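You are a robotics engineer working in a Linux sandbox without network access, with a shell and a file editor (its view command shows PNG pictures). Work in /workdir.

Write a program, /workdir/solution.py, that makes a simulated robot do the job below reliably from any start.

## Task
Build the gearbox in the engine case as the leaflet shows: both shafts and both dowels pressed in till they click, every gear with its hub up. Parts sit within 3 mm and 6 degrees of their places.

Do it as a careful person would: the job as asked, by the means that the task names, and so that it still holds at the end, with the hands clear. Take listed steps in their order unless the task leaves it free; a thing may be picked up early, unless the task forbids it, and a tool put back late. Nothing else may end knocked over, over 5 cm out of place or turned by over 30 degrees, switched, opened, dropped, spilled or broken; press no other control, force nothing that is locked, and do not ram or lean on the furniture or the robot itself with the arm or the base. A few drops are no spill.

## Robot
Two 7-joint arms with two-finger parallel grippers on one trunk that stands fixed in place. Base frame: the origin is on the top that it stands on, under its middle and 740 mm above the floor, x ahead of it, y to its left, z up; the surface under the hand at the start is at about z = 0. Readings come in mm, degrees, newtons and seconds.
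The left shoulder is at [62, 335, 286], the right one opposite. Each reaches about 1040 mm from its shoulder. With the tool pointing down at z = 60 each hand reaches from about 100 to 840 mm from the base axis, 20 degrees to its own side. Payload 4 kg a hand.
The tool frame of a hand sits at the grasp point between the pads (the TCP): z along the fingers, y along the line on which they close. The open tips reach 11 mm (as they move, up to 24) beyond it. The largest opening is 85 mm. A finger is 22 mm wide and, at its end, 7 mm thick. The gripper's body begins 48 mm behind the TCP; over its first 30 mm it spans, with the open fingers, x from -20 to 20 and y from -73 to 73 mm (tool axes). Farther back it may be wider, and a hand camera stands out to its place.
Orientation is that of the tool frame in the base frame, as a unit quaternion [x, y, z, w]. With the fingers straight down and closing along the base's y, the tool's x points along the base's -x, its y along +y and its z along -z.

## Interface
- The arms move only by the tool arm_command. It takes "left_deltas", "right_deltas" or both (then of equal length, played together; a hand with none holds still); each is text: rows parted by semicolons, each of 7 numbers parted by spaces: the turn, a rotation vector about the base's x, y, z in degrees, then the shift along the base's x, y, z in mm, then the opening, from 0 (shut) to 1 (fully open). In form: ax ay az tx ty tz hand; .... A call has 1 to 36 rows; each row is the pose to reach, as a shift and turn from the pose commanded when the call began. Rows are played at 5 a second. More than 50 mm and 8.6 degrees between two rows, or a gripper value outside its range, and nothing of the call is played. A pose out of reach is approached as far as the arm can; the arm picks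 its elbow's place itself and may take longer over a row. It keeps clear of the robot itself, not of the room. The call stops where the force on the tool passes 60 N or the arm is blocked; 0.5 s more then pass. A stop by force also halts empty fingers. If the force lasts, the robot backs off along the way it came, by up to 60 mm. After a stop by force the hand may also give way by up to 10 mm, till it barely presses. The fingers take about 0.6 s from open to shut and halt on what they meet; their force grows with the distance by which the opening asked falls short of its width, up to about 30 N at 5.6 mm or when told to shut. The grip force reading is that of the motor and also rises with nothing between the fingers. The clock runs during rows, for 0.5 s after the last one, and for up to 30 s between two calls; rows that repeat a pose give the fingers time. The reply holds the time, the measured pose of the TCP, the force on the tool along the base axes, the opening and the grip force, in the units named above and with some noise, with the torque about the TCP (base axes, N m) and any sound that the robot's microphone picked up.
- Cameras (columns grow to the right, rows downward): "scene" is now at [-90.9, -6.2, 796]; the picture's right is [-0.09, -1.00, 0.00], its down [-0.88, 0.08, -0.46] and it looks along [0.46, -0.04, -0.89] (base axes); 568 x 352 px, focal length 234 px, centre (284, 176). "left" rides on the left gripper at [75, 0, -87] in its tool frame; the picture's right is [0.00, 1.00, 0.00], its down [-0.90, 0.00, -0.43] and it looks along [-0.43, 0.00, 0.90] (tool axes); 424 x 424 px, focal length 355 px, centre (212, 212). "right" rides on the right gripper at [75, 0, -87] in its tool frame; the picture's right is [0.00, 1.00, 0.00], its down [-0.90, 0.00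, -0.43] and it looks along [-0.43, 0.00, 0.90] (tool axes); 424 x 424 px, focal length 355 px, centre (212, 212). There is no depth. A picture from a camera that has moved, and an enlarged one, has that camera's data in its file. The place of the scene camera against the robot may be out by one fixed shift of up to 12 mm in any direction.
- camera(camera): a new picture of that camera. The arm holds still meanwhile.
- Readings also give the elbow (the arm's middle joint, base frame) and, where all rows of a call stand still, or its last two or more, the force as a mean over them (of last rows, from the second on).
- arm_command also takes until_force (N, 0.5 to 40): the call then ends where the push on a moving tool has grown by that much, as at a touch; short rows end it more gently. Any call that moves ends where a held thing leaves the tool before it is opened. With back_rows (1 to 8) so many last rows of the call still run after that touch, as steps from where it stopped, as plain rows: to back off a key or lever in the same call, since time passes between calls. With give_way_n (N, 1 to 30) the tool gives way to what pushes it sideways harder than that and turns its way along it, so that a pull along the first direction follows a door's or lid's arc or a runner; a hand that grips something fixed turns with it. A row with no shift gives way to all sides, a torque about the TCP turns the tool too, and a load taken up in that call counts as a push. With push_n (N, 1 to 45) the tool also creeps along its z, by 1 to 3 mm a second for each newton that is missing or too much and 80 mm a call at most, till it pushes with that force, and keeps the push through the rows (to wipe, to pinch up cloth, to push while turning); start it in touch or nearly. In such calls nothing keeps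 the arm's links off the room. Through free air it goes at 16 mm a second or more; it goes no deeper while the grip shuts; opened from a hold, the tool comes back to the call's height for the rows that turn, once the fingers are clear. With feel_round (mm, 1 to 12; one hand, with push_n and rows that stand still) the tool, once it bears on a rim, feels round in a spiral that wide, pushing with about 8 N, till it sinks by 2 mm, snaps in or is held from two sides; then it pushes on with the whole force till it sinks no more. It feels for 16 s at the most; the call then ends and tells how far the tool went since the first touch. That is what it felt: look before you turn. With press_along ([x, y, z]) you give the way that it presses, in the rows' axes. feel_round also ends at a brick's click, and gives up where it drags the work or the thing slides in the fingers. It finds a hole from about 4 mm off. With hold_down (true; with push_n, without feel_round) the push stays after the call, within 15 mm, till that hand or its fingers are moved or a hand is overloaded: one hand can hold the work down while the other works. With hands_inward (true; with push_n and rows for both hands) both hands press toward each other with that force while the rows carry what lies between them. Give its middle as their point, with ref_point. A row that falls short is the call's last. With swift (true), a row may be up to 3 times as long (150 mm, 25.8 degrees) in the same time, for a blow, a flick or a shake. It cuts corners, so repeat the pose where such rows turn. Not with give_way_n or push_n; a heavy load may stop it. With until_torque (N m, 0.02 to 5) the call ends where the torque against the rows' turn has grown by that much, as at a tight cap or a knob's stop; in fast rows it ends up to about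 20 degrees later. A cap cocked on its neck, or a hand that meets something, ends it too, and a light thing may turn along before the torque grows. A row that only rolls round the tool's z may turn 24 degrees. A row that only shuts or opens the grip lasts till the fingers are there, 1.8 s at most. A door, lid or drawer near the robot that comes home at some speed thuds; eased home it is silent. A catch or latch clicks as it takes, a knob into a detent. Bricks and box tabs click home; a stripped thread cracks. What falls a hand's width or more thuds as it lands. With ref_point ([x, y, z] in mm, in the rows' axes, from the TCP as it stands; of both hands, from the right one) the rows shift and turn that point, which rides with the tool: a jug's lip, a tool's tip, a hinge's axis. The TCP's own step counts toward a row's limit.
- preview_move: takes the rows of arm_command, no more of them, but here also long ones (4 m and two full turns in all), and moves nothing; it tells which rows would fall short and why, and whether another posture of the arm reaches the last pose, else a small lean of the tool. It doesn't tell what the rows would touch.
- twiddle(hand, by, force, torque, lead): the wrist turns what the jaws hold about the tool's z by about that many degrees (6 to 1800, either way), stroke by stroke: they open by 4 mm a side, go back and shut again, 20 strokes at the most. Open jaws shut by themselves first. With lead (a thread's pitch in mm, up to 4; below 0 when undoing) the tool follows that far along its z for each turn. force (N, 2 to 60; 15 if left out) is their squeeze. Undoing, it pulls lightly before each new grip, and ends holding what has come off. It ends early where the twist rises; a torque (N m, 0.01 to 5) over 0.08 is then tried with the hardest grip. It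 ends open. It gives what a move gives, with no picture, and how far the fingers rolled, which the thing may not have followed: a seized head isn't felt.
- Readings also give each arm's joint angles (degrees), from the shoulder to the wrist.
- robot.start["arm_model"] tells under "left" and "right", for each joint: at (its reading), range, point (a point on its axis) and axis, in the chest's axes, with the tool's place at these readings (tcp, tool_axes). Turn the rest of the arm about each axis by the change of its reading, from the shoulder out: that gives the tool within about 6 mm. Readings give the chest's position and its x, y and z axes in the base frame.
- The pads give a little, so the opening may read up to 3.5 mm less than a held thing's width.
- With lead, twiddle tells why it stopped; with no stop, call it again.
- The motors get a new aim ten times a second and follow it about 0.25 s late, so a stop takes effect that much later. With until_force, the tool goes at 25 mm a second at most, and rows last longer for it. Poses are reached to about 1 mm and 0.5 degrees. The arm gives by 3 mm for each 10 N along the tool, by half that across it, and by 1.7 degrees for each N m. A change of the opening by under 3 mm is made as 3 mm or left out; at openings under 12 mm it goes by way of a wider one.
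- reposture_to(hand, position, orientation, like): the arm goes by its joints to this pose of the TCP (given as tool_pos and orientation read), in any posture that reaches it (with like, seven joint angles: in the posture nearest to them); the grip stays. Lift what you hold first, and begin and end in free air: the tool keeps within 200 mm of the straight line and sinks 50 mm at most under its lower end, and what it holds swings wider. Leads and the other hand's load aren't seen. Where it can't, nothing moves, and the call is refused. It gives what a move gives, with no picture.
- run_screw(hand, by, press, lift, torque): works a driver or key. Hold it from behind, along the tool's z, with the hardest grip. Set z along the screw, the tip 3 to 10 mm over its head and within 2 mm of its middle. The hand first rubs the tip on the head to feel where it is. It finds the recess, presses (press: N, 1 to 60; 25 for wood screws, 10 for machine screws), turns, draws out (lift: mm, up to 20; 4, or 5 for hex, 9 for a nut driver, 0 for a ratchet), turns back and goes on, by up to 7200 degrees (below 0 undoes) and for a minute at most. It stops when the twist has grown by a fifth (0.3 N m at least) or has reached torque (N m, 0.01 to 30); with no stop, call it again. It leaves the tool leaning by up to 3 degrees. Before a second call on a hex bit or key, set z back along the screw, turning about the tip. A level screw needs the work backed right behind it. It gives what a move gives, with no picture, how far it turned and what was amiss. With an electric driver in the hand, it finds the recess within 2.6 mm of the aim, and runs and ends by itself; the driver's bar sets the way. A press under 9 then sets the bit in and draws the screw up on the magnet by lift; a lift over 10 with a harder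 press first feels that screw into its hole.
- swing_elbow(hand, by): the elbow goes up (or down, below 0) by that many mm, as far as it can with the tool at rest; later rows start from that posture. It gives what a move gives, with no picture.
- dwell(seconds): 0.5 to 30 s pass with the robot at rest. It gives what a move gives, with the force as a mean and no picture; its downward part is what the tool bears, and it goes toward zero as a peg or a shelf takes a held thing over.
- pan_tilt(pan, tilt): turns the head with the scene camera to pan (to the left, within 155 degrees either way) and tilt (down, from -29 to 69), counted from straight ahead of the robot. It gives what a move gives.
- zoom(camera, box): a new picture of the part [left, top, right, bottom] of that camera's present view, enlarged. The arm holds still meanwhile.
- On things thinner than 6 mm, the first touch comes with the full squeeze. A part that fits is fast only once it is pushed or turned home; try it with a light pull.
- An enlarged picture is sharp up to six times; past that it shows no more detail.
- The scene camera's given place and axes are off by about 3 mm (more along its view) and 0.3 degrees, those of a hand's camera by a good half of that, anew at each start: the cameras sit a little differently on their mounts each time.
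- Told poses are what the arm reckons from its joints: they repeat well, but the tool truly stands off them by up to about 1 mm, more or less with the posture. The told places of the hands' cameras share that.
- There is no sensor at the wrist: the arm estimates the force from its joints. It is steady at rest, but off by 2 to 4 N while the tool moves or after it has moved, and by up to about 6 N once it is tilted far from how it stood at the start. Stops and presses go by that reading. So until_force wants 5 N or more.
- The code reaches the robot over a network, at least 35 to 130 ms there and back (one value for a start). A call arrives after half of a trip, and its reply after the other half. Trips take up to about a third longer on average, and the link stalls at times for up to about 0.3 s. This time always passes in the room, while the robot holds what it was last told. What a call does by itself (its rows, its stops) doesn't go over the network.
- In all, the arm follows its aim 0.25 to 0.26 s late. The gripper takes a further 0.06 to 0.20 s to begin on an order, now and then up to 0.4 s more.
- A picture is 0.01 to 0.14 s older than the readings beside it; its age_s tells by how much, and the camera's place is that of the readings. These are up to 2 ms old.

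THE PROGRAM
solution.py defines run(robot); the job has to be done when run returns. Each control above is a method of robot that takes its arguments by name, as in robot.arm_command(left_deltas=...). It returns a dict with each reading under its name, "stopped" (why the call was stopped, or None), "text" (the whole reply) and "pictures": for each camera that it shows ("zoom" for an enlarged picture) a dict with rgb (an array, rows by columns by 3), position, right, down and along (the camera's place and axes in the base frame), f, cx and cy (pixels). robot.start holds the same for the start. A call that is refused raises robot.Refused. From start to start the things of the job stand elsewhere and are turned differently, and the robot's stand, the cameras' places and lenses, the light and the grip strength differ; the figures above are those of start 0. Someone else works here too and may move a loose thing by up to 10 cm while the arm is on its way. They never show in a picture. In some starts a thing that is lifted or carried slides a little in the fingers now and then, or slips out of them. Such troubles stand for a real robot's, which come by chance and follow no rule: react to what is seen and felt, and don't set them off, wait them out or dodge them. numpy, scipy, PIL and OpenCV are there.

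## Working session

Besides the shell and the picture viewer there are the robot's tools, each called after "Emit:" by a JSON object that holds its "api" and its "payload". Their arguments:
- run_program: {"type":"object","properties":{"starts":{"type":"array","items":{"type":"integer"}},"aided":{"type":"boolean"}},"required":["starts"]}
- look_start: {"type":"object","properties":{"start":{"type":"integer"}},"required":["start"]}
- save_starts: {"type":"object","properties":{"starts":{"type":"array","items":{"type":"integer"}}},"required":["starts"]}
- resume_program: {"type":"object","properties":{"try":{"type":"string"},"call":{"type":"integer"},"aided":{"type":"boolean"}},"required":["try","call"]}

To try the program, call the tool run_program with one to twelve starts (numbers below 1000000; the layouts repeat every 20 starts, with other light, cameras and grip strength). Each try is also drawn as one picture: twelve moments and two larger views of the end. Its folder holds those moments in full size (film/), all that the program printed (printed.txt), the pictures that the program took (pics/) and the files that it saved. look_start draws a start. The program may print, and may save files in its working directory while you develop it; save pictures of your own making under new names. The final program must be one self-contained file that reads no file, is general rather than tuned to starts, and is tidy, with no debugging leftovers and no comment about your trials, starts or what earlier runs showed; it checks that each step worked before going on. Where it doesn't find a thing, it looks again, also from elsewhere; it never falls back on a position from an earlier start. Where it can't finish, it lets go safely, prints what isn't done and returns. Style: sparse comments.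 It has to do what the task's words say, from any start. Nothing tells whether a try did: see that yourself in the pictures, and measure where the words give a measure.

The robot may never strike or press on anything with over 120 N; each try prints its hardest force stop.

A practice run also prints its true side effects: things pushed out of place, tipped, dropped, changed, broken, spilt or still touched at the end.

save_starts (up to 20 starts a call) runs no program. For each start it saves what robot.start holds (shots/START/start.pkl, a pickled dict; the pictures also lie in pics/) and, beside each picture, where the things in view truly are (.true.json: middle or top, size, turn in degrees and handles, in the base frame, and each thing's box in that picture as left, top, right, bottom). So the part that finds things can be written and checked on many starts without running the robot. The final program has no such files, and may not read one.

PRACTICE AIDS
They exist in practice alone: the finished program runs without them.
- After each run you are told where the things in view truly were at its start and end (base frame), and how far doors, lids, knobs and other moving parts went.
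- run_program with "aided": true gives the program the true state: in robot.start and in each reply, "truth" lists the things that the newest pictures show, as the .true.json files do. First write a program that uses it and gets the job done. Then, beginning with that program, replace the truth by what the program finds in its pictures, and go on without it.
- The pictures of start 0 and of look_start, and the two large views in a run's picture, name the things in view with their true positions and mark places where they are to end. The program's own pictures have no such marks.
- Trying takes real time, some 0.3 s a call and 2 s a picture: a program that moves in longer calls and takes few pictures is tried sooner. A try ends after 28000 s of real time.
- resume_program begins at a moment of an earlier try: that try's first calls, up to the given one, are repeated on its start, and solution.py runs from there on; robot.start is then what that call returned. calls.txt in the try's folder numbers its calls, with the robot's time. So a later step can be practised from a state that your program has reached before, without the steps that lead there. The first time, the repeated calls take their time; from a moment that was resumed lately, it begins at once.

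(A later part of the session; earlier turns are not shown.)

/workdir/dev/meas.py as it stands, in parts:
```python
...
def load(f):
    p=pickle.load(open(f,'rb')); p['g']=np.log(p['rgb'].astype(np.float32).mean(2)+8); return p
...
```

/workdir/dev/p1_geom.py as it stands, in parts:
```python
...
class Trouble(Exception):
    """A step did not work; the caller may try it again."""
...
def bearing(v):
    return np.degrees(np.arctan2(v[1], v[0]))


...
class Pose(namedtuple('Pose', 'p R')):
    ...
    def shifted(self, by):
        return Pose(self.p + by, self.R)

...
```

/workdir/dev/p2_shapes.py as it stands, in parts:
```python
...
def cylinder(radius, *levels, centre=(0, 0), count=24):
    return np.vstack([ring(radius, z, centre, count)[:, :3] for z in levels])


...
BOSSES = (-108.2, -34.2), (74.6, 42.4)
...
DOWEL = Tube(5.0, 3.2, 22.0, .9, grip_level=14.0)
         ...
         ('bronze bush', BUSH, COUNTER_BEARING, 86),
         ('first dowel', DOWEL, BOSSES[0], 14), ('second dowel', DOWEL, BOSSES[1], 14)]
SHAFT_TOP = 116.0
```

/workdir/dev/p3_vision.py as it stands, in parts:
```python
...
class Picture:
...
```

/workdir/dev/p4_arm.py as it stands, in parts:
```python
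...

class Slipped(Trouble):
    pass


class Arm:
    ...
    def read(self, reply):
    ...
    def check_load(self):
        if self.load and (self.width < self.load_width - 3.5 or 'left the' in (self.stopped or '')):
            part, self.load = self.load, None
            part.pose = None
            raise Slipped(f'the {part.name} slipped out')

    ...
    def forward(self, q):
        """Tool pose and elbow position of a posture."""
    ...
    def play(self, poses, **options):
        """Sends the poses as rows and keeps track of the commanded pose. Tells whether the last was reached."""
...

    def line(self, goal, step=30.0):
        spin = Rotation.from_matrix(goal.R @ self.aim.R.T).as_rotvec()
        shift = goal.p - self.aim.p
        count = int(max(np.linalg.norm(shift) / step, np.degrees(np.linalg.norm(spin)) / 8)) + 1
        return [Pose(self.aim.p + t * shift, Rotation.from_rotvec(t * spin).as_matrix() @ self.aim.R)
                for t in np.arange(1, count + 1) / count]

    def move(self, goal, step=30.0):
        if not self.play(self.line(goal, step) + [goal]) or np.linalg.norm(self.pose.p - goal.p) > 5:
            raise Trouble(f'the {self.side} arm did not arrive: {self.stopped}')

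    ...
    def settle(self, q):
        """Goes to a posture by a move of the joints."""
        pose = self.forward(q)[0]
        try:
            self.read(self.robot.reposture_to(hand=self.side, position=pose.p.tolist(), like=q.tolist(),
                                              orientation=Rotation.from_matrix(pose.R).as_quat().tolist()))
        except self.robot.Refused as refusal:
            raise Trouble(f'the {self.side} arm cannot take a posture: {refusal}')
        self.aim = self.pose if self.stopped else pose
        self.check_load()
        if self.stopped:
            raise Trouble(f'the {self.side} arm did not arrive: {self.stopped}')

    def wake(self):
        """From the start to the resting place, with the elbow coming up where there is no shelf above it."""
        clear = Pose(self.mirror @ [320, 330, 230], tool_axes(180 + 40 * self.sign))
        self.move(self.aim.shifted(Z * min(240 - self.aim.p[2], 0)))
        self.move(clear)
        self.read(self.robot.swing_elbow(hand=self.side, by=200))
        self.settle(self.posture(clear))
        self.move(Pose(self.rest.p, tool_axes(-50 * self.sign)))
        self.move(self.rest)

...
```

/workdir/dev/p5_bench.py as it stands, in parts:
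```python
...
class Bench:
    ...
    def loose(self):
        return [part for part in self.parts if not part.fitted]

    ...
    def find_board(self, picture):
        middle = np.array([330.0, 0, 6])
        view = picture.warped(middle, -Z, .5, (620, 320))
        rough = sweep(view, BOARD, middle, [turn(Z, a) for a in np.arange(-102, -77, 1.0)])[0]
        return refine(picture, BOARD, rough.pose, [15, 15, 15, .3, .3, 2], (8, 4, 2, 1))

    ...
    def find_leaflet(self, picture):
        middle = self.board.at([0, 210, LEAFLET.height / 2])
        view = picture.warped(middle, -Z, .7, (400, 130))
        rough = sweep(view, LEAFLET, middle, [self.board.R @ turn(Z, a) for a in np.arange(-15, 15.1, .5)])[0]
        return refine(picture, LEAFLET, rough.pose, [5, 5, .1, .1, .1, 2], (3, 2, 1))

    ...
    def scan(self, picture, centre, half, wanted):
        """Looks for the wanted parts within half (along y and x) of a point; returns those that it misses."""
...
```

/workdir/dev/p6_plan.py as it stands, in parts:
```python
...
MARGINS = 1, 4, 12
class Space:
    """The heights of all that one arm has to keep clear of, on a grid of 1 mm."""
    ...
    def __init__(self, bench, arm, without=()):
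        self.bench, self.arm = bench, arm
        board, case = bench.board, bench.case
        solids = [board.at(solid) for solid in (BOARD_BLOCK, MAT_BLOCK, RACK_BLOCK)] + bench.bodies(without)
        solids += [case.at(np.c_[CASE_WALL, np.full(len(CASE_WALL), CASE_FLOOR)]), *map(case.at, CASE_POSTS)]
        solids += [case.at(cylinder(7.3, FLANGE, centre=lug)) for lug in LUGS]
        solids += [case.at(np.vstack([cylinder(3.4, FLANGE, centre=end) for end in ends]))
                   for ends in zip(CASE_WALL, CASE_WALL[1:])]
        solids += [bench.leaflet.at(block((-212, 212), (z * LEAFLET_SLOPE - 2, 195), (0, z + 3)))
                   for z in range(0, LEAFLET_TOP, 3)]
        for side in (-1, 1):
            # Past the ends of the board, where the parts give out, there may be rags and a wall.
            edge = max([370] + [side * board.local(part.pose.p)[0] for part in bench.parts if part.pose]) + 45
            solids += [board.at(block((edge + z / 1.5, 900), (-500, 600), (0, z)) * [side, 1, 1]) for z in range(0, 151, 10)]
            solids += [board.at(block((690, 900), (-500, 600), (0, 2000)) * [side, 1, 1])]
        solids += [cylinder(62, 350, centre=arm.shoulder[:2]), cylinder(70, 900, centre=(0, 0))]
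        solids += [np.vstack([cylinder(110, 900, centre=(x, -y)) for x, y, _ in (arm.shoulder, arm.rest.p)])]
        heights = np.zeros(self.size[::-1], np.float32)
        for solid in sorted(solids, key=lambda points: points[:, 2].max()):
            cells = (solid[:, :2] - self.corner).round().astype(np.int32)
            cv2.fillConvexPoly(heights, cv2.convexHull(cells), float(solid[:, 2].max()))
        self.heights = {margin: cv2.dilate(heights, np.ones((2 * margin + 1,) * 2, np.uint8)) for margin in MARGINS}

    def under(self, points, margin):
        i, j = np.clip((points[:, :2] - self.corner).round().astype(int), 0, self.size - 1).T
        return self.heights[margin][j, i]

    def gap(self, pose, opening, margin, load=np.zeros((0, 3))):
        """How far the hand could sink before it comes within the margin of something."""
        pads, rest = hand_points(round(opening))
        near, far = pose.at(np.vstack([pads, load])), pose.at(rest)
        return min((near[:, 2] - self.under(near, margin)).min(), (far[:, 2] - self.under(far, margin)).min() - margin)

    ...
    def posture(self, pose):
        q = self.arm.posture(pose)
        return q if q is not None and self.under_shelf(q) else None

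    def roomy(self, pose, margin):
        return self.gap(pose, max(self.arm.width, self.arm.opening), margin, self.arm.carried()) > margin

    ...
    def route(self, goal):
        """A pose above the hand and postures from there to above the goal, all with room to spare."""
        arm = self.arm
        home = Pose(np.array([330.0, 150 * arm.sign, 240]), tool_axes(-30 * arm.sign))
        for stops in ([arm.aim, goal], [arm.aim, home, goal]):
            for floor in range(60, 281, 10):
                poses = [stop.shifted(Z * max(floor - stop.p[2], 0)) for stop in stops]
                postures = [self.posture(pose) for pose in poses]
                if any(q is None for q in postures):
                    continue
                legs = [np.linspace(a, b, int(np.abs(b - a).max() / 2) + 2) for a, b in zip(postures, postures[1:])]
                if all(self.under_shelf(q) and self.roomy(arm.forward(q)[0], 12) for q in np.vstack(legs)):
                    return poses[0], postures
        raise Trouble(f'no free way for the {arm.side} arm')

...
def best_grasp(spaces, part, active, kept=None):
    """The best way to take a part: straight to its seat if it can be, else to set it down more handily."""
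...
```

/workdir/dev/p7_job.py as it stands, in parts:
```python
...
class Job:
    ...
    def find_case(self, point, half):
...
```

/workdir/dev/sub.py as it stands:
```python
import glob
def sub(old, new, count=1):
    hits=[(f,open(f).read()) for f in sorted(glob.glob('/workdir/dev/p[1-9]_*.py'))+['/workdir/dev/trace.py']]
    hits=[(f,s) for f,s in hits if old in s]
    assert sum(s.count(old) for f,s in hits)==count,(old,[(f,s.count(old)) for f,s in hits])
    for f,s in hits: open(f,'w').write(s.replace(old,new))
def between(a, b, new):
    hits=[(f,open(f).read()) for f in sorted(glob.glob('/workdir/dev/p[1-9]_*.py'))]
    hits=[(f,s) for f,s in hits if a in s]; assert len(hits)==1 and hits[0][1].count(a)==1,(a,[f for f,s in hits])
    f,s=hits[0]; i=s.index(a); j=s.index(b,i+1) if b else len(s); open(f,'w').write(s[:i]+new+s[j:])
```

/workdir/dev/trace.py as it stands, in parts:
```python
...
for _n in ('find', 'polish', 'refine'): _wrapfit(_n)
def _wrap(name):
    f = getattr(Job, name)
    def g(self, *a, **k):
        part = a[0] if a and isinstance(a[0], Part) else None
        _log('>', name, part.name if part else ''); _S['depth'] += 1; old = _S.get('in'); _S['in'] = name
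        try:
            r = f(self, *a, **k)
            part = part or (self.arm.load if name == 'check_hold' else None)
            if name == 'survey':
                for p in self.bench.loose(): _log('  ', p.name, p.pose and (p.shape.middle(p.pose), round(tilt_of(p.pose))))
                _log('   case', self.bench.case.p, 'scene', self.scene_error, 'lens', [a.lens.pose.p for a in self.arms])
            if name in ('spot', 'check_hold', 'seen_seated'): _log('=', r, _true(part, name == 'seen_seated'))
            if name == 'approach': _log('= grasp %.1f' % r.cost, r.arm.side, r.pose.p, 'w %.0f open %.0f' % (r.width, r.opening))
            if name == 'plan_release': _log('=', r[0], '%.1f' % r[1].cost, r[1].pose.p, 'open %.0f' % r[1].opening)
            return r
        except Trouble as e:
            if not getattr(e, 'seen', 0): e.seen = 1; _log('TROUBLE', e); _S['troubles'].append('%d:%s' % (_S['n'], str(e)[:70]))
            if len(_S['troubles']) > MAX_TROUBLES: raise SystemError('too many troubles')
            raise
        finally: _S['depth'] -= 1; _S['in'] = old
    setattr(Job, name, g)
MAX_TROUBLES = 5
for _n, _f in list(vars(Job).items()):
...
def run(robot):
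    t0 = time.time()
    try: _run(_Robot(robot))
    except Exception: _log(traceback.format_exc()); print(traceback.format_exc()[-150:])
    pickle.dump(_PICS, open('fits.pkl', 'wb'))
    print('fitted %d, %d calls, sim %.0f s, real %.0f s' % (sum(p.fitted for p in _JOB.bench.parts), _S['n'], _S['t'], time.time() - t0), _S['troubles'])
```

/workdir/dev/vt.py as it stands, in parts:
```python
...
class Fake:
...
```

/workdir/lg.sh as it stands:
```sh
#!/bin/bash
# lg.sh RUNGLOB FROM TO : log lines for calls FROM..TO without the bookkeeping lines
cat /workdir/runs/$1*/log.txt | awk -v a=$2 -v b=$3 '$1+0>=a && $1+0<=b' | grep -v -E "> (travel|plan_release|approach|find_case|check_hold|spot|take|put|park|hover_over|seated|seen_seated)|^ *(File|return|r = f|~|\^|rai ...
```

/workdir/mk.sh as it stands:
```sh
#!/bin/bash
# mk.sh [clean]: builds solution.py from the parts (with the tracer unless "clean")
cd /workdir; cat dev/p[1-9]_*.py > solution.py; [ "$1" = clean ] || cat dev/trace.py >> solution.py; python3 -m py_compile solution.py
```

Emit:
{"api": "run_program", "payload": {"starts": [0,2], "aided": true}}

```text
start 0: the program ran to its end; ended at 647 s after 404 calls; force stops 0; side effects: none; picture: runs/018_start0/film.png
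truly, at the start (base frame, mm): largest silver gear middle [201.0, 300.0, 15.0], turned 144.0 degrees; small black gear middle [457.0, -138.0, 20.0], turned -168.0 degrees; large silver gear middle [341.0, 234.0, 20.0], turned -17.0 degrees; middle black gear middle [275.0, -330.0, 20.0], turned -90.0 degrees; small silver gear middle [441.0, 57.0, 20.0], turned 95.0 degrees; large black gear middle [200.0, -289.0, 14.0], turned -86.0 degrees; smallest silver gear middle [233.0, 156.0, 20.0], turned 115.0 degrees; bronze bush middle [297.0, -425.0, 6.0], turned 160.0 degrees; black main shaft middle [440.0, -230.0, 71.0], turned -90.0 degrees; silver countershaft middle [440.0, -290.0, 71.0], turned -90.0 degrees; hollow dowel middle [500.0, 59.0, 5.0], turned 135.0 degrees; hollow dowel middle [420.0, -115.0, 17.0], turned -4.0 degrees; left engine case middle [321.0, -40.0, 27.0], turned -90.0 degrees; gearbox parts board middle [350.0, -40.0, 15.0], turned -90.0 degrees; gearbox leaflet middle [625.0, -40.0, 133.0], turned -90.0 degrees
truly, at the end (base frame, mm): largest silver gear middle [325.0, -103.0, 44.0], turned 119.0 degrees; small black gear middle [325.0, -62.0, 60.0], turned -118.0 degrees; large silver gear middle [325.0, -103.0, 60.0], turned -9.0 degrees; small silver gear middle [325.0, -103.0, 76.0], turned 51.0 degrees; large black gear middle [325.0, -62.0, 92.0], turned 8.0 degrees; smallest silver gear middle [326.0, -103.0, 92.0], turned 115.0 degrees; black main shaft middle [325.0, -62.0, 75.0], turned -31.0 degrees; hollow dowel middle [423.0, 126.0, 17.0], turned 92.0 degrees; hollow dowel middle [291.0, 47.0, 41.0], turned 94.0 degrees; orange shop t-shirt middle [408.0, 533.0, 44.0], its own corners (two of the hem, then the upper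 outer ends) [[400.0, 627.0, 3.0], [426.0, 523.0, 2.0], [279.0, 614.0, 12.0], [467.0, 602.0, 1.0]], the middle of its top edge [376.0, 423.0, 5.0], 12% lying open; gearbox leaflet middle [625.0, -40.0, 133.0], turned -90.0 degrees; left engine case middle [321.0, -40.0, 27.0], turned -90.0 degrees; gearbox parts board middle [350.0, -40.0, 15.0], turned -90.0 degrees
ise SystemError('too many troubles')
                                           ^^^^^^^^^^^^^^^^^^^^^^^^^^^^^^^^^^^^^^
SystemError: too many troubles

fitted 11, 403 calls, sim 647 s, real 333 s ['71:the largest silver gear slipped out', '92:the largest silver gear slipped out', '113:the largest silver gear slipped out', '385:the right arm cannot take a posture: it found no way there; nothing mo', '386:the second dowel slipped out', '403:the second dowel is not where it was']

start 2: the program ran to its end; ended at 282 s after 205 calls; force stops 0; side effects: none; picture: runs/018_start2/film.png
truly, at the start (base frame, mm): largest silver gear middle [237.0, 308.0, 20.0], turned 127.0 degrees; small black gear middle [475.0, 150.0, 20.0], turned 147.0 degrees; large silver gear middle [296.0, 426.0, 15.0], turned -55.0 degrees; middle black gear middle [196.0, -278.0, 8.0], turned -45.0 degrees; small silver gear middle [457.0, 35.0, 20.0], turned 3.0 degrees; large black gear middle [180.0, -62.0, 8.0], turned -147.0 degrees; smallest silver gear middle [197.0, 181.0, 8.0], turned 133.0 degrees; bronze bush middle [476.0, -248.0, 18.0], turned -88.0 degrees; black main shaft middle [440.0, -130.0, 71.0], turned -90.0 degrees; silver countershaft middle [440.0, -190.0, 71.0], turned -90.0 degrees; hollow dowel middle [411.0, 203.0, 17.0], turned 169.0 degrees; gearbox leaflet middle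 [616.0, 7.0, 133.0], turned -91.0 degrees; left engine case middle [321.0, 60.0, 27.0], turned -90.0 degrees; gearbox parts board middle [350.0, 60.0, 15.0], turned -90.0 degrees; orange shop t-shirt middle [407.0, 633.0, 44.0], its own corners (two of the hem, then the upper outer ends) [[399.0, 727.0, 3.0], [426.0, 623.0, 2.0], [279.0, 714.0, 12.0], [467.0, 702.0, 1.0]], the middle of its top edge [375.0, 523.0, 5.0], 12% lying open
truly, at the end (base frame, mm): largest silver gear middle [325.0, -3.0, 44.0], turned 72.0 degrees; small black gear middle [325.0, 38.0, 60.0], turned 134.0 degrees; large silver gear middle [325.0, -3.0, 60.0], turned -121.0 degrees; middle black gear middle [325.0, 39.0, 76.0], turned 30.0 degrees; small silver gear middle [325.0, -3.0, 76.0], turned -12.0 degrees; large black gear middle [180.0, -62.0, 8.0], turned -147.0 degrees; smallest silver gear middle [197.0, 181.0, 8.0], turned 133.0 degrees; bronze bush middle [476.0, -248.0, 18.0], turned -88.0 degrees; black main shaft middle [325.0, 38.0, 75.0], turned -74.0 degrees; silver countershaft middle [325.0, -3.0, 75.0], turned -45.0 degrees; hollow dowel middle [411.0, 203.0, 17.0], turned 169.0 degrees; orange shop t-shirt middle [407.0, 633.0, 44.0], its own corners (two of the hem, then the upper outer ends) [[399.0, 727.0, 3.0], [426.0, 623.0, 2.0], [279.0, 714.0, 12.0], [467.0, 702.0, 1.0]], the middle of its top edge [375.0, 523.0, 5.0], 12% lying open; left engine case middle [321.0, 60.0, 27.0], turned -90.0 degrees
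ise SystemError('too many troubles')
                                           ^^^^^^^^^^^^^^^^^^^^^^^^^^^^^^^^^^^^^^
SystemError: too many troubles

fitted 7, 205 calls, sim 281 s, real 163 s ['162:no free way for the right arm', '173:no free way for the right arm', '181:no free way for the right arm', '189:no free way for the right arm', '197:no free way for the right arm', '205:no free way for the right arm']
```

```bash
cd /workdir && ./lg.sh 018_start0 64 72 170; ./lg.sh 018_start0 88 93 170;  ./lg.sh 018_start0 109 114 170; ./lg.sh 018_start0 130 137 170; echo; ./lg.sh 018_start0 290 392 170 | grep -v -E "^ *[0-9]+ [0-9.]+ (large|small|middle|bronze|first|second|case)"
```

```text
 64 114.2 . arm l [213.7 295.1 81.8] az-14 t26.1 F [ 3.3 -2.1 1.4] w 75.3 
 64 114.2 = grasp 12.2 left [205.4 298.5 31. ] w 61 open 75
 65 115.6 . arm l [213.2 295. 48.6] az-14 t26.2 F [ 2.2 -1.7 1.1] w 75.3 
 66 115.6 ~ polish 0.71 [202.8 299.6 15.4] moved [ 0.2 -0.6 -0.1] tilt 14.8
 67 117.3 . arm l {'uf': 8} [205.2 297.5 31.3] az-14 t26.2 F [ 2.8 -1.8 0.8] w 75.3 
 68 119.0 . arm l [205.2 297.5 31.4] az-14 t26.2 F [ 2.9 -1.6 0.8] w 59.9 
 69 120.8 . arm l [205.6 297.8 70.8] az-14 t26.2 F [ 2.1 -1.4 -2.4] w 59.9 
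 69 120.8 = fit 3.6 [326.5 -96.7 111.3] open 72
 70 122.0 . arm l [205.3 297.8 79.9] az-14 t26.2 F [ 1.6 -1.1 -2. ] w 59.9 
 71 124.0 . rep l [269. 248. 87.2] az1 t19.5 F [ 1. -1.3 0.3] w 0.0 ['stopped : the held thing left the tool']
 71 124.0 TROUBLE the largest silver gear slipped out
 71 124.0 > recover 
 72 125.2 . arm l [268.3 248. 86.8] az1 t19.5 F [ 1.1 -1.1 1.1] w 10.0 
 72 125.2 > survey 
 88 142.7 . arm l {'uf': 8} [259.5 262.6 33.7] az-15 t20.0 F [ 1.7 -1.5 1.5] w 75.3 
 89 144.6 . arm l [259.7 262.6 33.8] az-15 t20.0 F [ 1.7 -1.6 1.5] w 60.5 
 90 146.4 . arm l [259.9 262.9 74.3] az-15 t20.0 F [ 2.1 -1. -2. ] w 60.5 
 90 146.4 = fit 2.7 [ 324.2 -103.9 86.9] open 72
 91 148.3 . arm l [259.7 263. 170.3] az-15 t20.0 F [ 0.9 -1.1 -3.1] w 60.5 
 92 151.0 . rep l [351.3 -16.1 172.2] az260 t18.4 F [-5. -4.7 1.6] w 0.0 ['heard: thud', 'stopped : the held thing left the tool']
 92 151.0 TROUBLE the largest silver gear slipped out
 92 151.0 > recover 
 93 152.2 . arm l [355. -11.6 172.7] az261 t18.8 F [ 0.6 -0.8 0.2] w 10.0 
 93 152.2 > survey 
109 176.4 . arm l [357.8 14.1 74.8] az196 t1.3 F [-0.2 -1.2 0.8] w 74.5 
110 176.4 ~ polish 0.70 [360. 14.1 41.9] moved [1.3 0.1 0.1] tilt 8.7
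111 178.2 . arm l {'uf': 8} [358.4 13.7 55.2] az196 t1.3 F [ 0.4 -0.5 0.8] w 74.5 
112 179.8 . arm l [358.1 13.5 55.1] az195 t1.3 F [ 0.5 -0.5 0.6] w 60.5 
113 181.9 . arm l [358. 13.6 95.4] az196 t1.3 F [ 0.9 -0.2 -0.4] w 28.9 ['row 6 : the held thing left the tool']
113 181.9 TROUBLE the largest silver gear slipped out
113 181.9 > recover 
114 183.3 . arm l [358. 13.7 95.3] az196 t1.3 F [ 0.9 0. -0.4] w 38.9 
114 183.3 > survey 
130 209.7 . rep l [357.3 13.7 100.7] az193 t1.6 F [-0.7 1.3 0.8] w 38.9 
131 211.1 . arm l [357.3 13.8 100.7] az193 t1.6 F [-0.8 1.2 0.7] w 74.8 
131 211.1 = grasp 7.2 left [356.5 13.5 55.1] w 61 open 75
132 212.3 . arm l [356.7 14. 75.2] az193 t1.6 F [-0.1 0.8 0.3] w 74.8 
133 212.3 ~ polish 0.70 [358.8 14.1 41.8] moved [0.6 0.3 0.1] tilt 8.3
134 214.0 . arm l {'uf': 8} [356.7 13.5 55.2] az193 t1.7 F [ 0.5 -1. 0. ] w 74.8 
135 215.9 . arm l [356.5 13.6 55.2] az193 t1.7 F [0.6 0.4 0. ] w 60.5 
136 217.7 . arm l [357.3 14. 95. ] az193 t1.6 F [-0.6 0.1 -2.6] w 60.5 
136 217.7 = fit 2.8 [ 324.4 -103.6 90.8] open 72
137 219.3 . arm l [357. 13.9 170.3] az193 t1.7 F [-0.1 -1.2 -2.4] w 60.5 

290 449.7 . rep r [ 426.6 -118.5 158.5] az43 t7.7 F [1.8 1. 1.3] w 44.0 
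291 452.6 . rep r [ 427.5 -115.2 81.8] az-3 t15.1 F [1.2 1.7 1. ] w 44.0 
292 453.7 . arm r [ 427.3 -115.2 81.7] az-3 t15.1 F [1.3 1.6 0.9] w 35.9 
292 453.7 = grasp 13.9 right [ 422.1 -114.6 39.5] w 22 open 36
293 454.9 . arm r [ 427.4 -115.3 58.9] az-3 t15.1 F [1. 1.6 2. ] w 35.9 
294 454.9 ~ polish 0.77 [ 420.1 -114.4 17. ] moved [ 0.6 0.1 -0. ] tilt 90.0
295 456.7 . arm r {'uf': 8} [ 422.7 -114.3 39.5] az-3 t15.1 F [1.6 1.1 1.4] w 35.9 
296 457.8 . arm r [ 422.8 -114.3 39.6] az-3 t15.1 F [1.6 1. 1.4] w 21.9 
297 459.4 . arm r [ 422.8 -114.8 80.1] az-3 t14.9 F [ 0.1 1.2 -1.3] w 21.9 
297 459.4 = lay 0.0 [386.6 177.2 39.5] open 34
298 463.0 . arm r [386.7 177.5 74.4] az60 t0.3 F [-0.9 0. 0.9] w 21.9 
299 463.0 ~ polish 0.70 [ 3.4 0.2 22.4] moved [ 0.1 0.2 -0.2] tilt 90.0
299 463.0 = None TRUE [389.0, 180.0, 52.0] t90 err [-0.4 0.4 0.1]
299 463.0 = lay 0.0 [386.3 177.2 39.4] open 34
300 465.1 . arm r [386.7 177.2 46.9] az60 t0.3 F [0.9 1.8 1.4] w 21.9 
301 466.7 . arm r {'uf': 6} [386.7 177.2 39.7] az60 t0.3 F [1.1 2.6 1.7] w 21.9 
302 468.1 . arm r [386.6 177.2 39.6] az60 t0.3 F [1.3 3. 0.6] w 33.5 
303 469.2 . arm r [386.5 176.7 74.5] az60 t0.3 F [ 1.9 1.7 -0.7] w 33.5 
304 472.8 . rep r [384.3 187.8 150.9] az15 t0.3 F [-0.1 2.1 -0.5] w 33.5 
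305 475.9 . rep r [375.6 187.6 230.5] az-30 t0.3 F [ 1.7 0.6 -0.5] w 33.5 
306 477.1 . arm r [375.8 187.5 230.3] az-30 t0.2 F [ 1.4 1.5 -0.3] w 44.3 
307 477.1 ~ find 0.69 [388.4 181. 18.3] moved [-0.2 0.9 0.9] tilt 89.3
307 477.1 ~ refine 0.69 [388.3 181.1 17. ] moved [ 0. -0. 0.] tilt 90.0
307 477.1 = True TRUE [390.0, 181.0, 17.0] t90 err [-1.7 0.1 0. ]
308 480.1 . arm r [409.7 168.2 83.4] az-31 t35.2 F [1.1 2.7 0.5] w 23.5 
308 480.1 = grasp 7.0 right [400. 174.2 39.7] w 10 open 24
309 481.3 . arm r [410.2 168.7 55.3] az-31 t35.1 F [3.1 2.3 1.3] w 23.5 
310 481.3 ~ polish 0.68 [389.7 181.2 17. ] moved [ 1.5 0.1 -0. ] tilt 90.0
311 483.1 . arm r {'uf': 8} [401.1 174.7 39.7] az-31 t35.1 F [3.1 2.3 2.9] w 23.5 
312 484.5 . arm r [401.2 174.7 40.2] az-31 t34.8 F [2.4 3. 2.7] w 10.0 
313 486.0 . arm r [401.2 173.7 79.7] az-31 t34.8 F [2.7 1.2 0. ] w 10.0 
313 486.0 = stand 1.5 [368.1 168.4 36.2] open 22
314 487.8 . arm r [401.4 174. 160.1] az-31 t34.9 F [2.5 2.3 0.8] w 10.0 
315 490.5 . rep r [433.6 18.1 88.3] az-35 t20.8 F [-1.1 3. -0.4] w 10.0 
316 493.8 . rep r [493.6 38.4 148.4] az-14 t49.2 F [-0.8 -0.2 -0.7] w 10.0 
317 497.0 . rep r [367.7 168.4 159.9] az30 t55.1 F [0.9 0.9 0.8] w 10.0 
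318 498.4 . arm r [368. 168.7 70.7] az30 t55.1 F [-0.1 1.9 -0.1] w 10.0 
319 498.4 ~ polish 0.94 [ 2.4 0.1 25.8] moved [-0. 0.1 -0.8] tilt 55.2
319 498.4 = None TRUE [389.0, 181.0, 57.0] t1 err [-1.4 -1.1 0.9]
319 498.4 = stand 2.0 [368.7 168.8 36.3] open 22
320 500.1 . arm r [368.9 168.6 44.4] az30 t55.3 F [-0.6 1.4 0.6] w 10.0 
321 501.7 . arm r {'uf': 6} [368.7 169.2 36.3] az30 t55.3 F [-2.1 1.6 1.9] w 10.0 
322 502.9 . arm r [368.6 169.2 36.2] az30 t55.3 F [-1.3 2.4 0.1] w 21.9 
323 504.1 . arm r [368.3 168.3 71.7] az30 t55.3 F [ 0. 1.9 -1.5] w 21.9 
324 505.6 . arm r [368.7 168.9 130.2] az30 t55.2 F [-0.6 2.7 -1.4] w 44.0 
325 509.4 . rep r [475.5 82.8 138.5] az1 t45.9 F [-0.9 2.4 0. ] w 44.0 
326 513.2 . rep r [389.1 181.1 130.9] az15 t0.1 F [2. 0.9 0.5] w 44.0 
327 514.4 . arm r [388.3 180.4 93.5] az15 t0.0 F [ 0. 2.3 -0.4] w 44.0 
328 514.4 ~ find 0.89 [388.1 181.6 22. ] moved [-0.2 1.1 -1.6] tilt 0.2
328 514.4 ~ refine 0.90 [388.5 181.7 23. ] moved [-0. -0. 0.] tilt 0.0
328 514.4 = True TRUE [389.0, 181.0, 23.0] t0 err [-0.5 0.7 0. ]
329 515.9 . arm r [388.6 181.4 92.8] az15 t0.0 F [0.8 1.3 0.8] w 24.0 
329 515.9 = grasp 0.4 right [388.5 181.7 50.6] w 10 open 24
330 517.1 . arm r [388.9 181.7 70.5] az15 t0.0 F [1.6 1.7 2. ] w 24.0 
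331 517.1 ~ polish 0.84 [388.8 181.7 23. ] moved [ 0.3 -0.1 0. ] tilt 0.0
332 519.0 . arm r {'uf': 8} [388.5 181.4 50.5] az15 t0.0 F [1.7 1.1 2.2] w 24.0 
333 520.4 . arm r [388.6 181.4 50.6] az15 t0.0 F [1.9 0.9 2.3] w 9.7 
334 522.2 . arm r [389.1 181.6 90.4] az15 t0.0 F [0.4 1.9 0.2] w 9.7 
334 522.2 = fit 0.0 [291.6 47. 66.2] open 22
335 524.7 . rep r [291.8 47.2 111.8] az-15 t0.1 F [0.8 2.2 0.4] w 9.7 
336 525.7 . arm r [291.7 47.2 111.8] az-15 t0.0 F [0.7 2.1 0.3] w 9.7 
337 525.7 ~ refine 0.85 [323.7 -61.2 26.1] moved [-1.6 0.2 -0.5] tilt 0.1
338 525.7 ~ polish 0.78 [ 0.3 0. 27.9] moved [-0. 0. 0.3] tilt 180.0
338 525.7 = None TRUE [293.0, 47.0, 84.0] t1 err [-1.1 0.1 -0.1]
338 525.7 = fit 0.0 [289.3 47.1 66. ] open 22
338 525.7 > press_in first dowel
339 527.4 . arm r [289.3 46.9 80.5] az-15 t0.0 F [1.8 1.4 0.9] w 9.7 
340 530.4 . arm r {'uf': 8} [289.5 46.8 69.5] az-15 t0.0 F [0.5 1.8 1.8] w 9.7 ['row 12 : FORCE']
341 532.8 . arm r {'uf': 30} [290.1 47. 63.4] az-15 t0.2 F [-0.1 -2.1 17.9] w 9.7 ['heard: snap']
342 533.6 . arm r [290.1 47. 63.4] az-15 t0.2 F [3.4 2.3 1.7] w 9.7 
343 534.8 . arm r [289.2 47.1 63.4] az-15 t0.2 F [-0.2 1.6 1.1] w 21.6 
344 536.2 . arm r [289.4 47.4 123. ] az-15 t0.3 F [ 0.6 0.8 -2. ] w 21.6 
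344 536.2 > install second dowel
345 540.6 . rep r [394.3 71. 100.3] az14 t0.2 F [-0.1 3.2 1.3] w 21.6 
346 543.3 . rep r [502.3 63.8 69.8] az44 t0.3 F [0.8 1.3 0.7] w 21.6 
347 544.5 . arm r [501.8 63.5 70.3] az44 t0.2 F [1.6 2. 0.1] w 36.7 
348 544.5 ~ find 0.81 [499.2 60.4 5.8] moved [1.7 1.1 0.6] tilt 89.6
348 544.5 ~ refine 0.80 [498.9 60.1 5. ] moved [0. 0. 0.] tilt 90.0
348 544.5 = True TRUE [500.0, 59.0, 5.0] t90 err [-1.1 1.1 0. ]
349 547.5 . arm r [501.6 63.1 100.1] az44 t0.2 F [-0.1 0.5 -1.4] w 36.7 
350 551.2 . rep r [ 289.8 -440. 230.6] az-25 t0.3 F [ 2. 2.3 -0.6] w 36.7 
351 552.1 . arm r [ 290.2 -439.8 230.5] az-25 t0.3 F [ 2.1 2.3 -0.6] w 36.7 
352 555.6 . rep l [457.1 310.9 182.1] az-55 t0.2 F [ 0.6 -0.3 0.1] w 56.7 
353 559.2 . rep l [503.1 64.3 80. ] az225 t0.3 F [ 0.6 -0.5 -0.8] w 56.7 
354 560.2 . arm l [503.3 64. 69. ] az225 t0.3 F [-0.5 -0.6 0.3] w 44.0 
355 560.2 ~ find 0.81 [500.1 58.1 6.3] moved [ 1.2 -2. 1.3] tilt 90.9
355 560.2 ~ refine 0.77 [500.5 58.5 5. ] moved [0. 0. 0.] tilt 90.0
355 560.2 = True TRUE [500.0, 59.0, 5.0] t90 err [ 0.5 -0.5 0. ]
356 563.2 . arm l [504.2 63.2 68.8] az225 t0.2 F [ 0.4 -0.8 -0.9] w 24.0 
356 563.2 = grasp 8.6 left [504.8 62.8 25.5] w 10 open 24
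357 564.4 . arm l [504.1 63.4 45.5] az225 t0.2 F [ 0. -0.7 -1.1] w 24.0 
358 564.4 ~ polish 0.77 [500.5 58.7 5. ] moved [-0.1 0.1 0. ] tilt 90.0
359 566.2 . arm l {'uf': 8} [504.3 63.4 25.5] az225 t0.2 F [ 0.8 -0.5 -1.1] w 24.0 
360 567.4 . arm l [504.2 63.4 25.4] az225 t0.2 F [ 0.9 -0.6 -1.2] w 10.0 
361 569.1 . arm l [504.7 62.8 65.5] az225 t0.2 F [-1. -0.4 -1.5] w 10.0 
361 569.1 = lay 1.9 [393.4 183. 37.7] open 22
362 571.8 . arm l [393.8 183. 73. ] az210 t0.2 F [ 0.3 -1.7 -0.8] w 10.0 
363 571.8 ~ polish 0.79 [ 5.9 -0.1 20.1] moved [ 0. -0.1 -0.3] tilt 90.1
363 571.8 = None TRUE [387.0, 180.0, 53.0] t90 err [ 1.7 -0.1 -0.1]
363 571.8 = lay 2.1 [393.4 183.1 37.7] open 22
364 573.9 . arm l [393.3 183.3 45.1] az210 t0.3 F [-0.8 -0.6 -0.4] w 10.0 
365 575.4 . arm l {'uf': 6} [393.1 183.1 37.7] az210 t0.3 F [-1.3 -0.9 -0.3] w 10.0 
366 576.6 . arm l [393. 183.1 37.7] az210 t0.3 F [-1.3 -0.8 -0.3] w 21.6 
367 577.8 . arm l [393.4 183.1 72.7] az210 t0.2 F [-1. -1. -0.3] w 21.6 
368 582.5 . rep l [379.7 335.5 159.5] az-63 t0.3 F [ 0.5 -1.1 -0.8] w 21.6 
369 586.4 . rep l [289.2 439.9 229.9] az25 t0.2 F [-1.4 -0.9 -1. ] w 21.6 
370 587.4 . arm l [289.5 439.9 229.8] az25 t0.2 F [-1.5 -0.8 -0.9] w 21.6 
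371 590.8 . rep r [ 330. -149.6 239.7] az30 t0.2 F [0.3 1.6 0.9] w 36.7 
372 594.1 . rep r [388.9 -41.2 255.2] az90 t0.2 F [-0.2 0.3 0.4] w 36.7 
373 597.5 . rep r [413. 76. 251.] az150 t0.3 F [1.9 0.6 0.3] w 36.7 
374 601.0 . rep r [400.9 187.8 229.9] az210 t0.2 F [ 0.2 -0.2 0.4] w 36.7 
375 602.1 . arm r [400.9 187.8 229.7] az210 t0.2 F [ 0.2 -0.1 0.7] w 43.5 
376 602.1 ~ find 0.65 [386.1 181.7 17.9] moved [-1.8 1.7 0.3] tilt 89.8
376 602.1 ~ refine 0.66 [386.3 181.8 17. ] moved [-0. -0. 0.] tilt 90.0
376 602.1 = True TRUE [387.0, 181.0, 17.0] t90 err [-0.7 0.8 0. ]
377 607.1 . rep r [506.7 114.3 179.6] az183 t46.4 F [-2. 1.1 -1. ] w 43.5 
378 611.0 . rep r [360.6 166.4 82. ] az210 t45.1 F [0.2 1.8 2.2] w 43.5 
379 612.2 . arm r [360.4 166.5 82.1] az210 t45.1 F [0. 1.8 2.1] w 23.5 
379 612.2 = grasp 6.9 right [372.7 173.9 38.4] w 10 open 24
380 613.4 . arm r [360.5 166.8 52.2] az210 t45.1 F [0.2 1.3 1.2] w 23.5 
381 613.4 ~ polish 0.75 [383.7 179.3 17. ] moved [-2.6 -2.5 0. ] tilt 90.0
382 615.1 . arm r {'uf': 8} [370.2 171.7 38.8] az210 t45.2 F [-1.2 1.6 0.4] w 23.5 
383 616.3 . arm r [370.3 171.7 38.8] az210 t45.1 F [-1.2 1.6 0.3] w 10.0 
384 618.1 . arm r [369.5 171.6 78.8] az210 t45.2 F [-0.7 2. -2.5] w 10.0 
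384 618.1 = stand 1.5 [382.6 159. 38.4] open 22
385 619.6 . arm r [369.5 171.3 120.2] az210 t45.0 F [-1.4 2.4 -2.3] w 10.0 
385 619.6 REFUSED reposture_to it found no way there; nothing moved
385 619.6 TROUBLE the right arm cannot take a posture: it found no way there; nothing moved
385 619.6 > recover 
385 619.6 > survey 
386 622.0 . rep r [434.5 109.8 140.4] az194 t42.7 F [ 0.4 0.7 -0.8] w 0.0 ['stopped : the held thing left the tool']
386 622.0 TROUBLE the second dowel slipped out
386 622.0 > recover 
387 623.1 . arm r [432.6 110.3 140. ] az194 t42.8 F [-0.6 1.5 -0.7] w 10.0 
387 623.1 > survey 
388 626.1 . rep r [ 483.5 -335.6 202.6] az80 t30.4 F [ 0.5 2.4 -0.2] w 10.0 
389 629.1 . rep r [ 290. -439.7 230.1] az-25 t0.1 F [1.7 0.7 1. ] w 10.0 
390 630.1 . arm r [ 289.9 -439.8 229.7] az-25 t0.1 F [1.5 0.5 0.9] w 10.0 
```

```bash
cd /workdir && ./lg.sh 018_start2 150 166 170
```

```text
150 233.8 . arm r {'uf': 8} [ 201.1 -276.7 26.2] az15 t30.2 F [ 0.5 -2.2 2.1] w 50.8 
151 235.2 . arm r [ 200.9 -276.5 26.2] az15 t30.2 F [ 0.3 -1.6 2.2] w 36.0 
152 236.9 . arm r [ 201.1 -276.2 66.6] az15 t30.1 F [ 0.9 0.9 -0.3] w 36.0 
152 236.9 = fit 1.5 [325.1 43.5 93.4] open 48
153 240.1 . rep r [324.7 23.9 230. ] az90 t0.2 F [ 1.9 -0.8 -2. ] w 36.0 
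154 241.1 . arm r [324.8 23.6 229.7] az90 t0.2 F [ 2. -0.8 -1.9] w 36.0 
155 241.1 ~ refine 0.85 [325.1 38.7 26.5] moved [0.1 0.3 0.4] tilt 0.2
156 242.8 . arm r [324.5 43.9 170.3] az90 t30.1 F [ 0.5 -0.2 -1.2] w 36.0 
157 242.8 ~ polish 0.75 [ 4.3 0.1 18.8] moved [-0.5 0.1 0.5] tilt 149.7
157 242.8 = None TRUE [325.0, 39.0, 152.0] t0 err [-0.4 -0.8 -0.1]
157 242.8 = fit 1.5 [325. 44.5 94. ] open 48
157 242.8 > slide_on middle black gear
158 243.9 . arm r [324.8 43.9 162.9] az90 t30.0 F [0.9 0.3 0.5] w 36.0 
159 248.1 . arm r {'uf': 8} [324.7 44. 94.3] az90 t30.2 F [ 0. -2.9 2.2] w 36.0 
160 249.2 . arm r [324.9 44.2 94. ] az90 t30.2 F [1.7 1.3 1.1] w 48.4 
161 250.8 . arm r [325.4 44.1 171.6] az90 t30.2 F [1.2 0.5 1.8] w 48.4 
162 250.8 ~ polish 0.78 [325.1 38.5 76.2] moved [-0.1 -0.2 0.7] tilt 0.1
162 250.8 = True TRUE [325.0, 39.0, 76.0] t0 err [ 0.2 -0.3 -0.5]
162 250.8 > install smallest silver gear
162 250.8 TROUBLE no free way for the right arm
162 250.8 > recover 
163 253.6 . arm r [325.4 44.2 171.2] az90 t30.2 F [1.4 0.5 1.6] w 72.4 
163 253.6 > survey 
164 256.5 . rep r [ 417.3 -243.2 224.2] az34 t15.0 F [ 1.3 0.9 -0.4] w 72.4 
165 259.1 . rep r [ 289.5 -440.1 229.7] az-25 t0.1 F [ 0.6 -1.8 -0.4] w 72.4 
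166 260.1 . arm r [ 289.7 -439.9 229.7] az-25 t0.2 F [ 0.7 -1.8 -0.5] w 72.4 
```

```bash
cd /workdir && cat > /tmp/e.py <<'EOF'
exec(open('/workdir/dev/sub.py').read())
sub("BOSSES[0], 14), ('second dowel', DOWEL, BOSSES[1], 14)]","BOSSES[0], 16), ('second dowel', DOWEL, BOSSES[1], 16)]")
sub("_S['troubles'].append(","_dump(); _S['troubles'].append(")
sub("def _wrap(name):","""def _dump():
    t = lambda p: p and tuple(p); b = _JOB.bench
    pickle.dump(dict(board=t(b.board), case=t(b.case), leaflet=t(b.leaflet), parts=[(t(p.pose), p.fitted) for p in b.parts], active=_JOB.arms.index(_JOB.arm), truth=_S['truth'],
        arms=[dict(pose=t(a.pose), aim=t(a.aim), joints=a.joints, width=a.width, opening=a.opening, hold=t(a.hold), load=a.load and b.parts.index(a.load)) for a in _JOB.arms]), open('state%03d.pkl' % _S['n'], 'wb'))
def _wrap(name):""")
EOF
python3 /tmp/e.py && cat >> dev/vt.py <<'EOF'
def state(run,n):
    d=glob.glob('/workdir/runs/%s*'%run)[0]; s=pickle.load(open(d+'/state%03d.pkl'%n,'rb')); P=lambda t: t and Pose(*t)
    job=Job(Fake(int(d.split('start')[1])%20)); b=job.bench; b.board,b.case,b.leaflet=P(s['board']),P(s['case']),P(s['leaflet'])
    for p,(pose,f) in zip(b.parts,s['parts']): p.pose,p.fitted=P(pose),f
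    for a,v in zip(job.arms,s['arms']):
        a.pose,a.aim,a.hold,a.joints,a.width,a.opening=P(v['pose']),P(v['aim']),P(v['hold']),v['joints'],v['width'],v['opening']; a.load=None if v['load'] is None else b.parts[v['load']]
    job.arm=job.arms[s['active']]; job.truth=s['truth']; return job
def mosaic(run,n):
    c=pickle.load(open(glob.glob('/workdir/runs/%s*'%run)[0]+'/mosaic%03d.pkl'%n,'rb')); return Picture(c['rgb'],Pose(*c['pose']),c['f'],c['centre'])
EOF
cat > /tmp/b1.py <<'EOF'
exec(open('/workdir/dev/vt.py').read())
job=Job(Fake(2)); b=job.bench; pic=mosaic('018_start2',173)
b.board=b.find_board(pic).pose; b.case=b.find_case(pic).pose; b.leaflet=b.find_leaflet(pic).pose
for p in b.parts[:7]: p.fitted=True
b.scan(pic,b.board.p,(460,240),b.loose())
for a in job.arms: a.aim=a.pose=a.rest; a.joints=a.posture(a.rest)
part=b.parts[7]; print(part.pose.p)
g=best_grasp([Space(b,a,[part]) for a in job.arms],part,job.arms[1]); print(g.cost,g.arm.side,g.pose.p,g.pose.axis,bearing(g.pose.R[:,0]))
sp=Space(b,g.arm)
for z in (0,40,100,160,220): 
    p=g.pose.shifted(-20*g.pose.axis+z*Z); print(z,[round(sp.gap(p,70,m)) for m in MARGINS],sp.posture(p), g.arm.posture(p))
EOF
python3 /tmp/b1.py
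```

```text
[196.68 181.52   0.17]
3.3158089267417052 right [196.68 181.52  24.01] [ 0.  0. -1.] 180.0
0 [28, 28, -830] [ 75.02  46.64   0.    88.06   0.    45.31 104.98] [ 75.02  46.64   0.    88.06   0.    45.31 104.98]
40 [68, 68, -790] [ 75.02  42.98   0.    86.54   0.    50.48 104.98] [ 75.02  42.98   0.    86.54   0.    50.48 104.98]
100 [128, 128, -730] [ 75.02  38.23   0.    82.94   0.    58.83 104.98] [ 75.02  38.23   0.    82.94   0.    58.83 104.98]
160 [188, 188, -670] [ 75.02  34.51   0.    77.72   0.    67.77 104.98] [ 75.02  34.51   0.    77.72   0.    67.77 104.98]
220 [248, 248, -610] [ 75.02  31.96   0.    70.76   0.    77.28 104.98] [ 75.02  31.96   0.    70.76   0.    77.28 104.98]
```

```bash
cd /workdir && cat > /tmp/e.py <<'EOF'
exec(open('/workdir/dev/sub.py').read())
between("        solids += [cylinder(62, 350, centre=arm.shoulder[:2])", "    def under(self", '''        heights = self.drawn(np.zeros(self.size[::-1], np.float32), solids)
        self.heights = {}
        for margin in MARGINS:
            # The robot's own parts are drawn amply, and less so for the ways than for the places they lead to.
            own = [cylinder(70 - margin, 350, centre=arm.shoulder[:2]), cylinder(80 - margin, 900),
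                   np.vstack([cylinder(115 - margin, 900, centre=(x, -y)) for x, y, _ in (arm.shoulder, arm.rest.p)])]
            self.heights[margin] = np.maximum(cv2.dilate(heights, np.ones((2 * margin + 1,) * 2, np.uint8)),
                                              self.drawn(np.zeros_like(heights), own))

    def drawn(self, heights, solids):
        for solid in sorted(solids, key=lambda points: points[:, 2].max()):
            cells = (solid[:, :2] - self.corner).round().astype(np.int32)
            cv2.fillConvexPoly(heights, cv2.convexHull(cells), float(solid[:, 2].max()))
        return heights

''')
sub("heights = self.drawn(np.zeros(self.size[::-1], np.float32), solids)","heights = self.drawn(solids)")
sub('''np.maximum(cv2.dilate(heights, np.ones((2 * margin + 1,) * 2, np.uint8)),
                                              self.drawn(np.zeros_like(heights), own))''','''np.maximum(cv2.dilate(heights, np.ones((2 * margin + 1,) * 2)), self.drawn(own))''')
sub('''    def drawn(self, heights, solids):
''','''    def drawn(self, solids):
        heights = np.zeros(self.size[::-1], np.float32)
''')
sub('''        for stops in ([arm.aim, goal], [arm.aim, home, goal]):
''','''        for margin, stops in product((12, 4), ([arm.aim, goal], [arm.aim, home, goal])):
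''')
sub("self.roomy(arm.forward(q)[0], 12) for q in np.vstack(legs)","self.roomy(arm.forward(q)[0], margin) for q in np.vstack(legs)")
between("    def line(self, goal", "    def move(self", '''    def line(self, goal, step=30.0):
        return between(self.aim, goal, step)

''')
sub('''class Slipped(Trouble):''','''def between(start, goal, step):
    """Poses on the straight way to a goal, at most a step and 8 degrees apart."""
    spin = Rotation.from_matrix(goal.R @ start.R.T).as_rotvec()
    shift = goal.p - start.p
    count = int(max(np.linalg.norm(shift) / step, np.degrees(np.linalg.norm(spin)) / 8)) + 1
    return [Pose(start.p + t * shift, Rotation.from_rotvec(t * spin).as_matrix() @ start.R)
            for t in np.arange(1, count + 1) / count]


class Slipped(Trouble):''')
between("        except self.robot.Refused as refusal:", "    def wake(self)", '''            self.aim = self.pose if self.stopped else pose
            self.check_load()
        except self.robot.Refused:
            way = [self.aim] + [self.forward(joints)[0] for joints in np.linspace(self.joints, q, 7)[1:]]
            self.play([row for a, b in zip(way, way[1:]) for row in between(a, b, 30)])
        if self.stopped:
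            raise Trouble(f'the {self.side} arm did not arrive: {self.stopped}')

''')
sub('MAX_TROUBLES = 5','MAX_TROUBLES = 7')
sub("print(traceback.format_exc()[-150:])","print(traceback.format_exc().strip().split('\\n')[-1][:100])")
sub("str(e)[:70]","str(e).replace('the ', '')[:45]")
EOF
python3 /tmp/e.py && ./mk.sh && sed -i 's/def between(a, b, new):/def between(a, b, new):/' dev/sub.py && python3 /tmp/b1.py
```

```text
[196.68 181.52   0.17]
3.3158089267417052 right [196.68 181.52  24.01] [ 0.  0. -1.] 180.0
0 [28, 28, 11] [ 75.02  46.64   0.    88.06   0.    45.31 104.98] [ 75.02  46.64   0.    88.06   0.    45.31 104.98]
40 [68, 68, 51] [ 75.02  42.98   0.    86.54   0.    50.48 104.98] [ 75.02  42.98   0.    86.54   0.    50.48 104.98]
100 [128, 128, 111] [ 75.02  38.23   0.    82.94   0.    58.83 104.98] [ 75.02  38.23   0.    82.94   0.    58.83 104.98]
160 [188, 188, 171] [ 75.02  34.51   0.    77.72   0.    67.77 104.98] [ 75.02  34.51   0.    77.72   0.    67.77 104.98]
220 [248, 248, 231] [ 75.02  31.96   0.    70.76   0.    77.28 104.98] [ 75.02  31.96   0.    70.76   0.    77.28 104.98]
```

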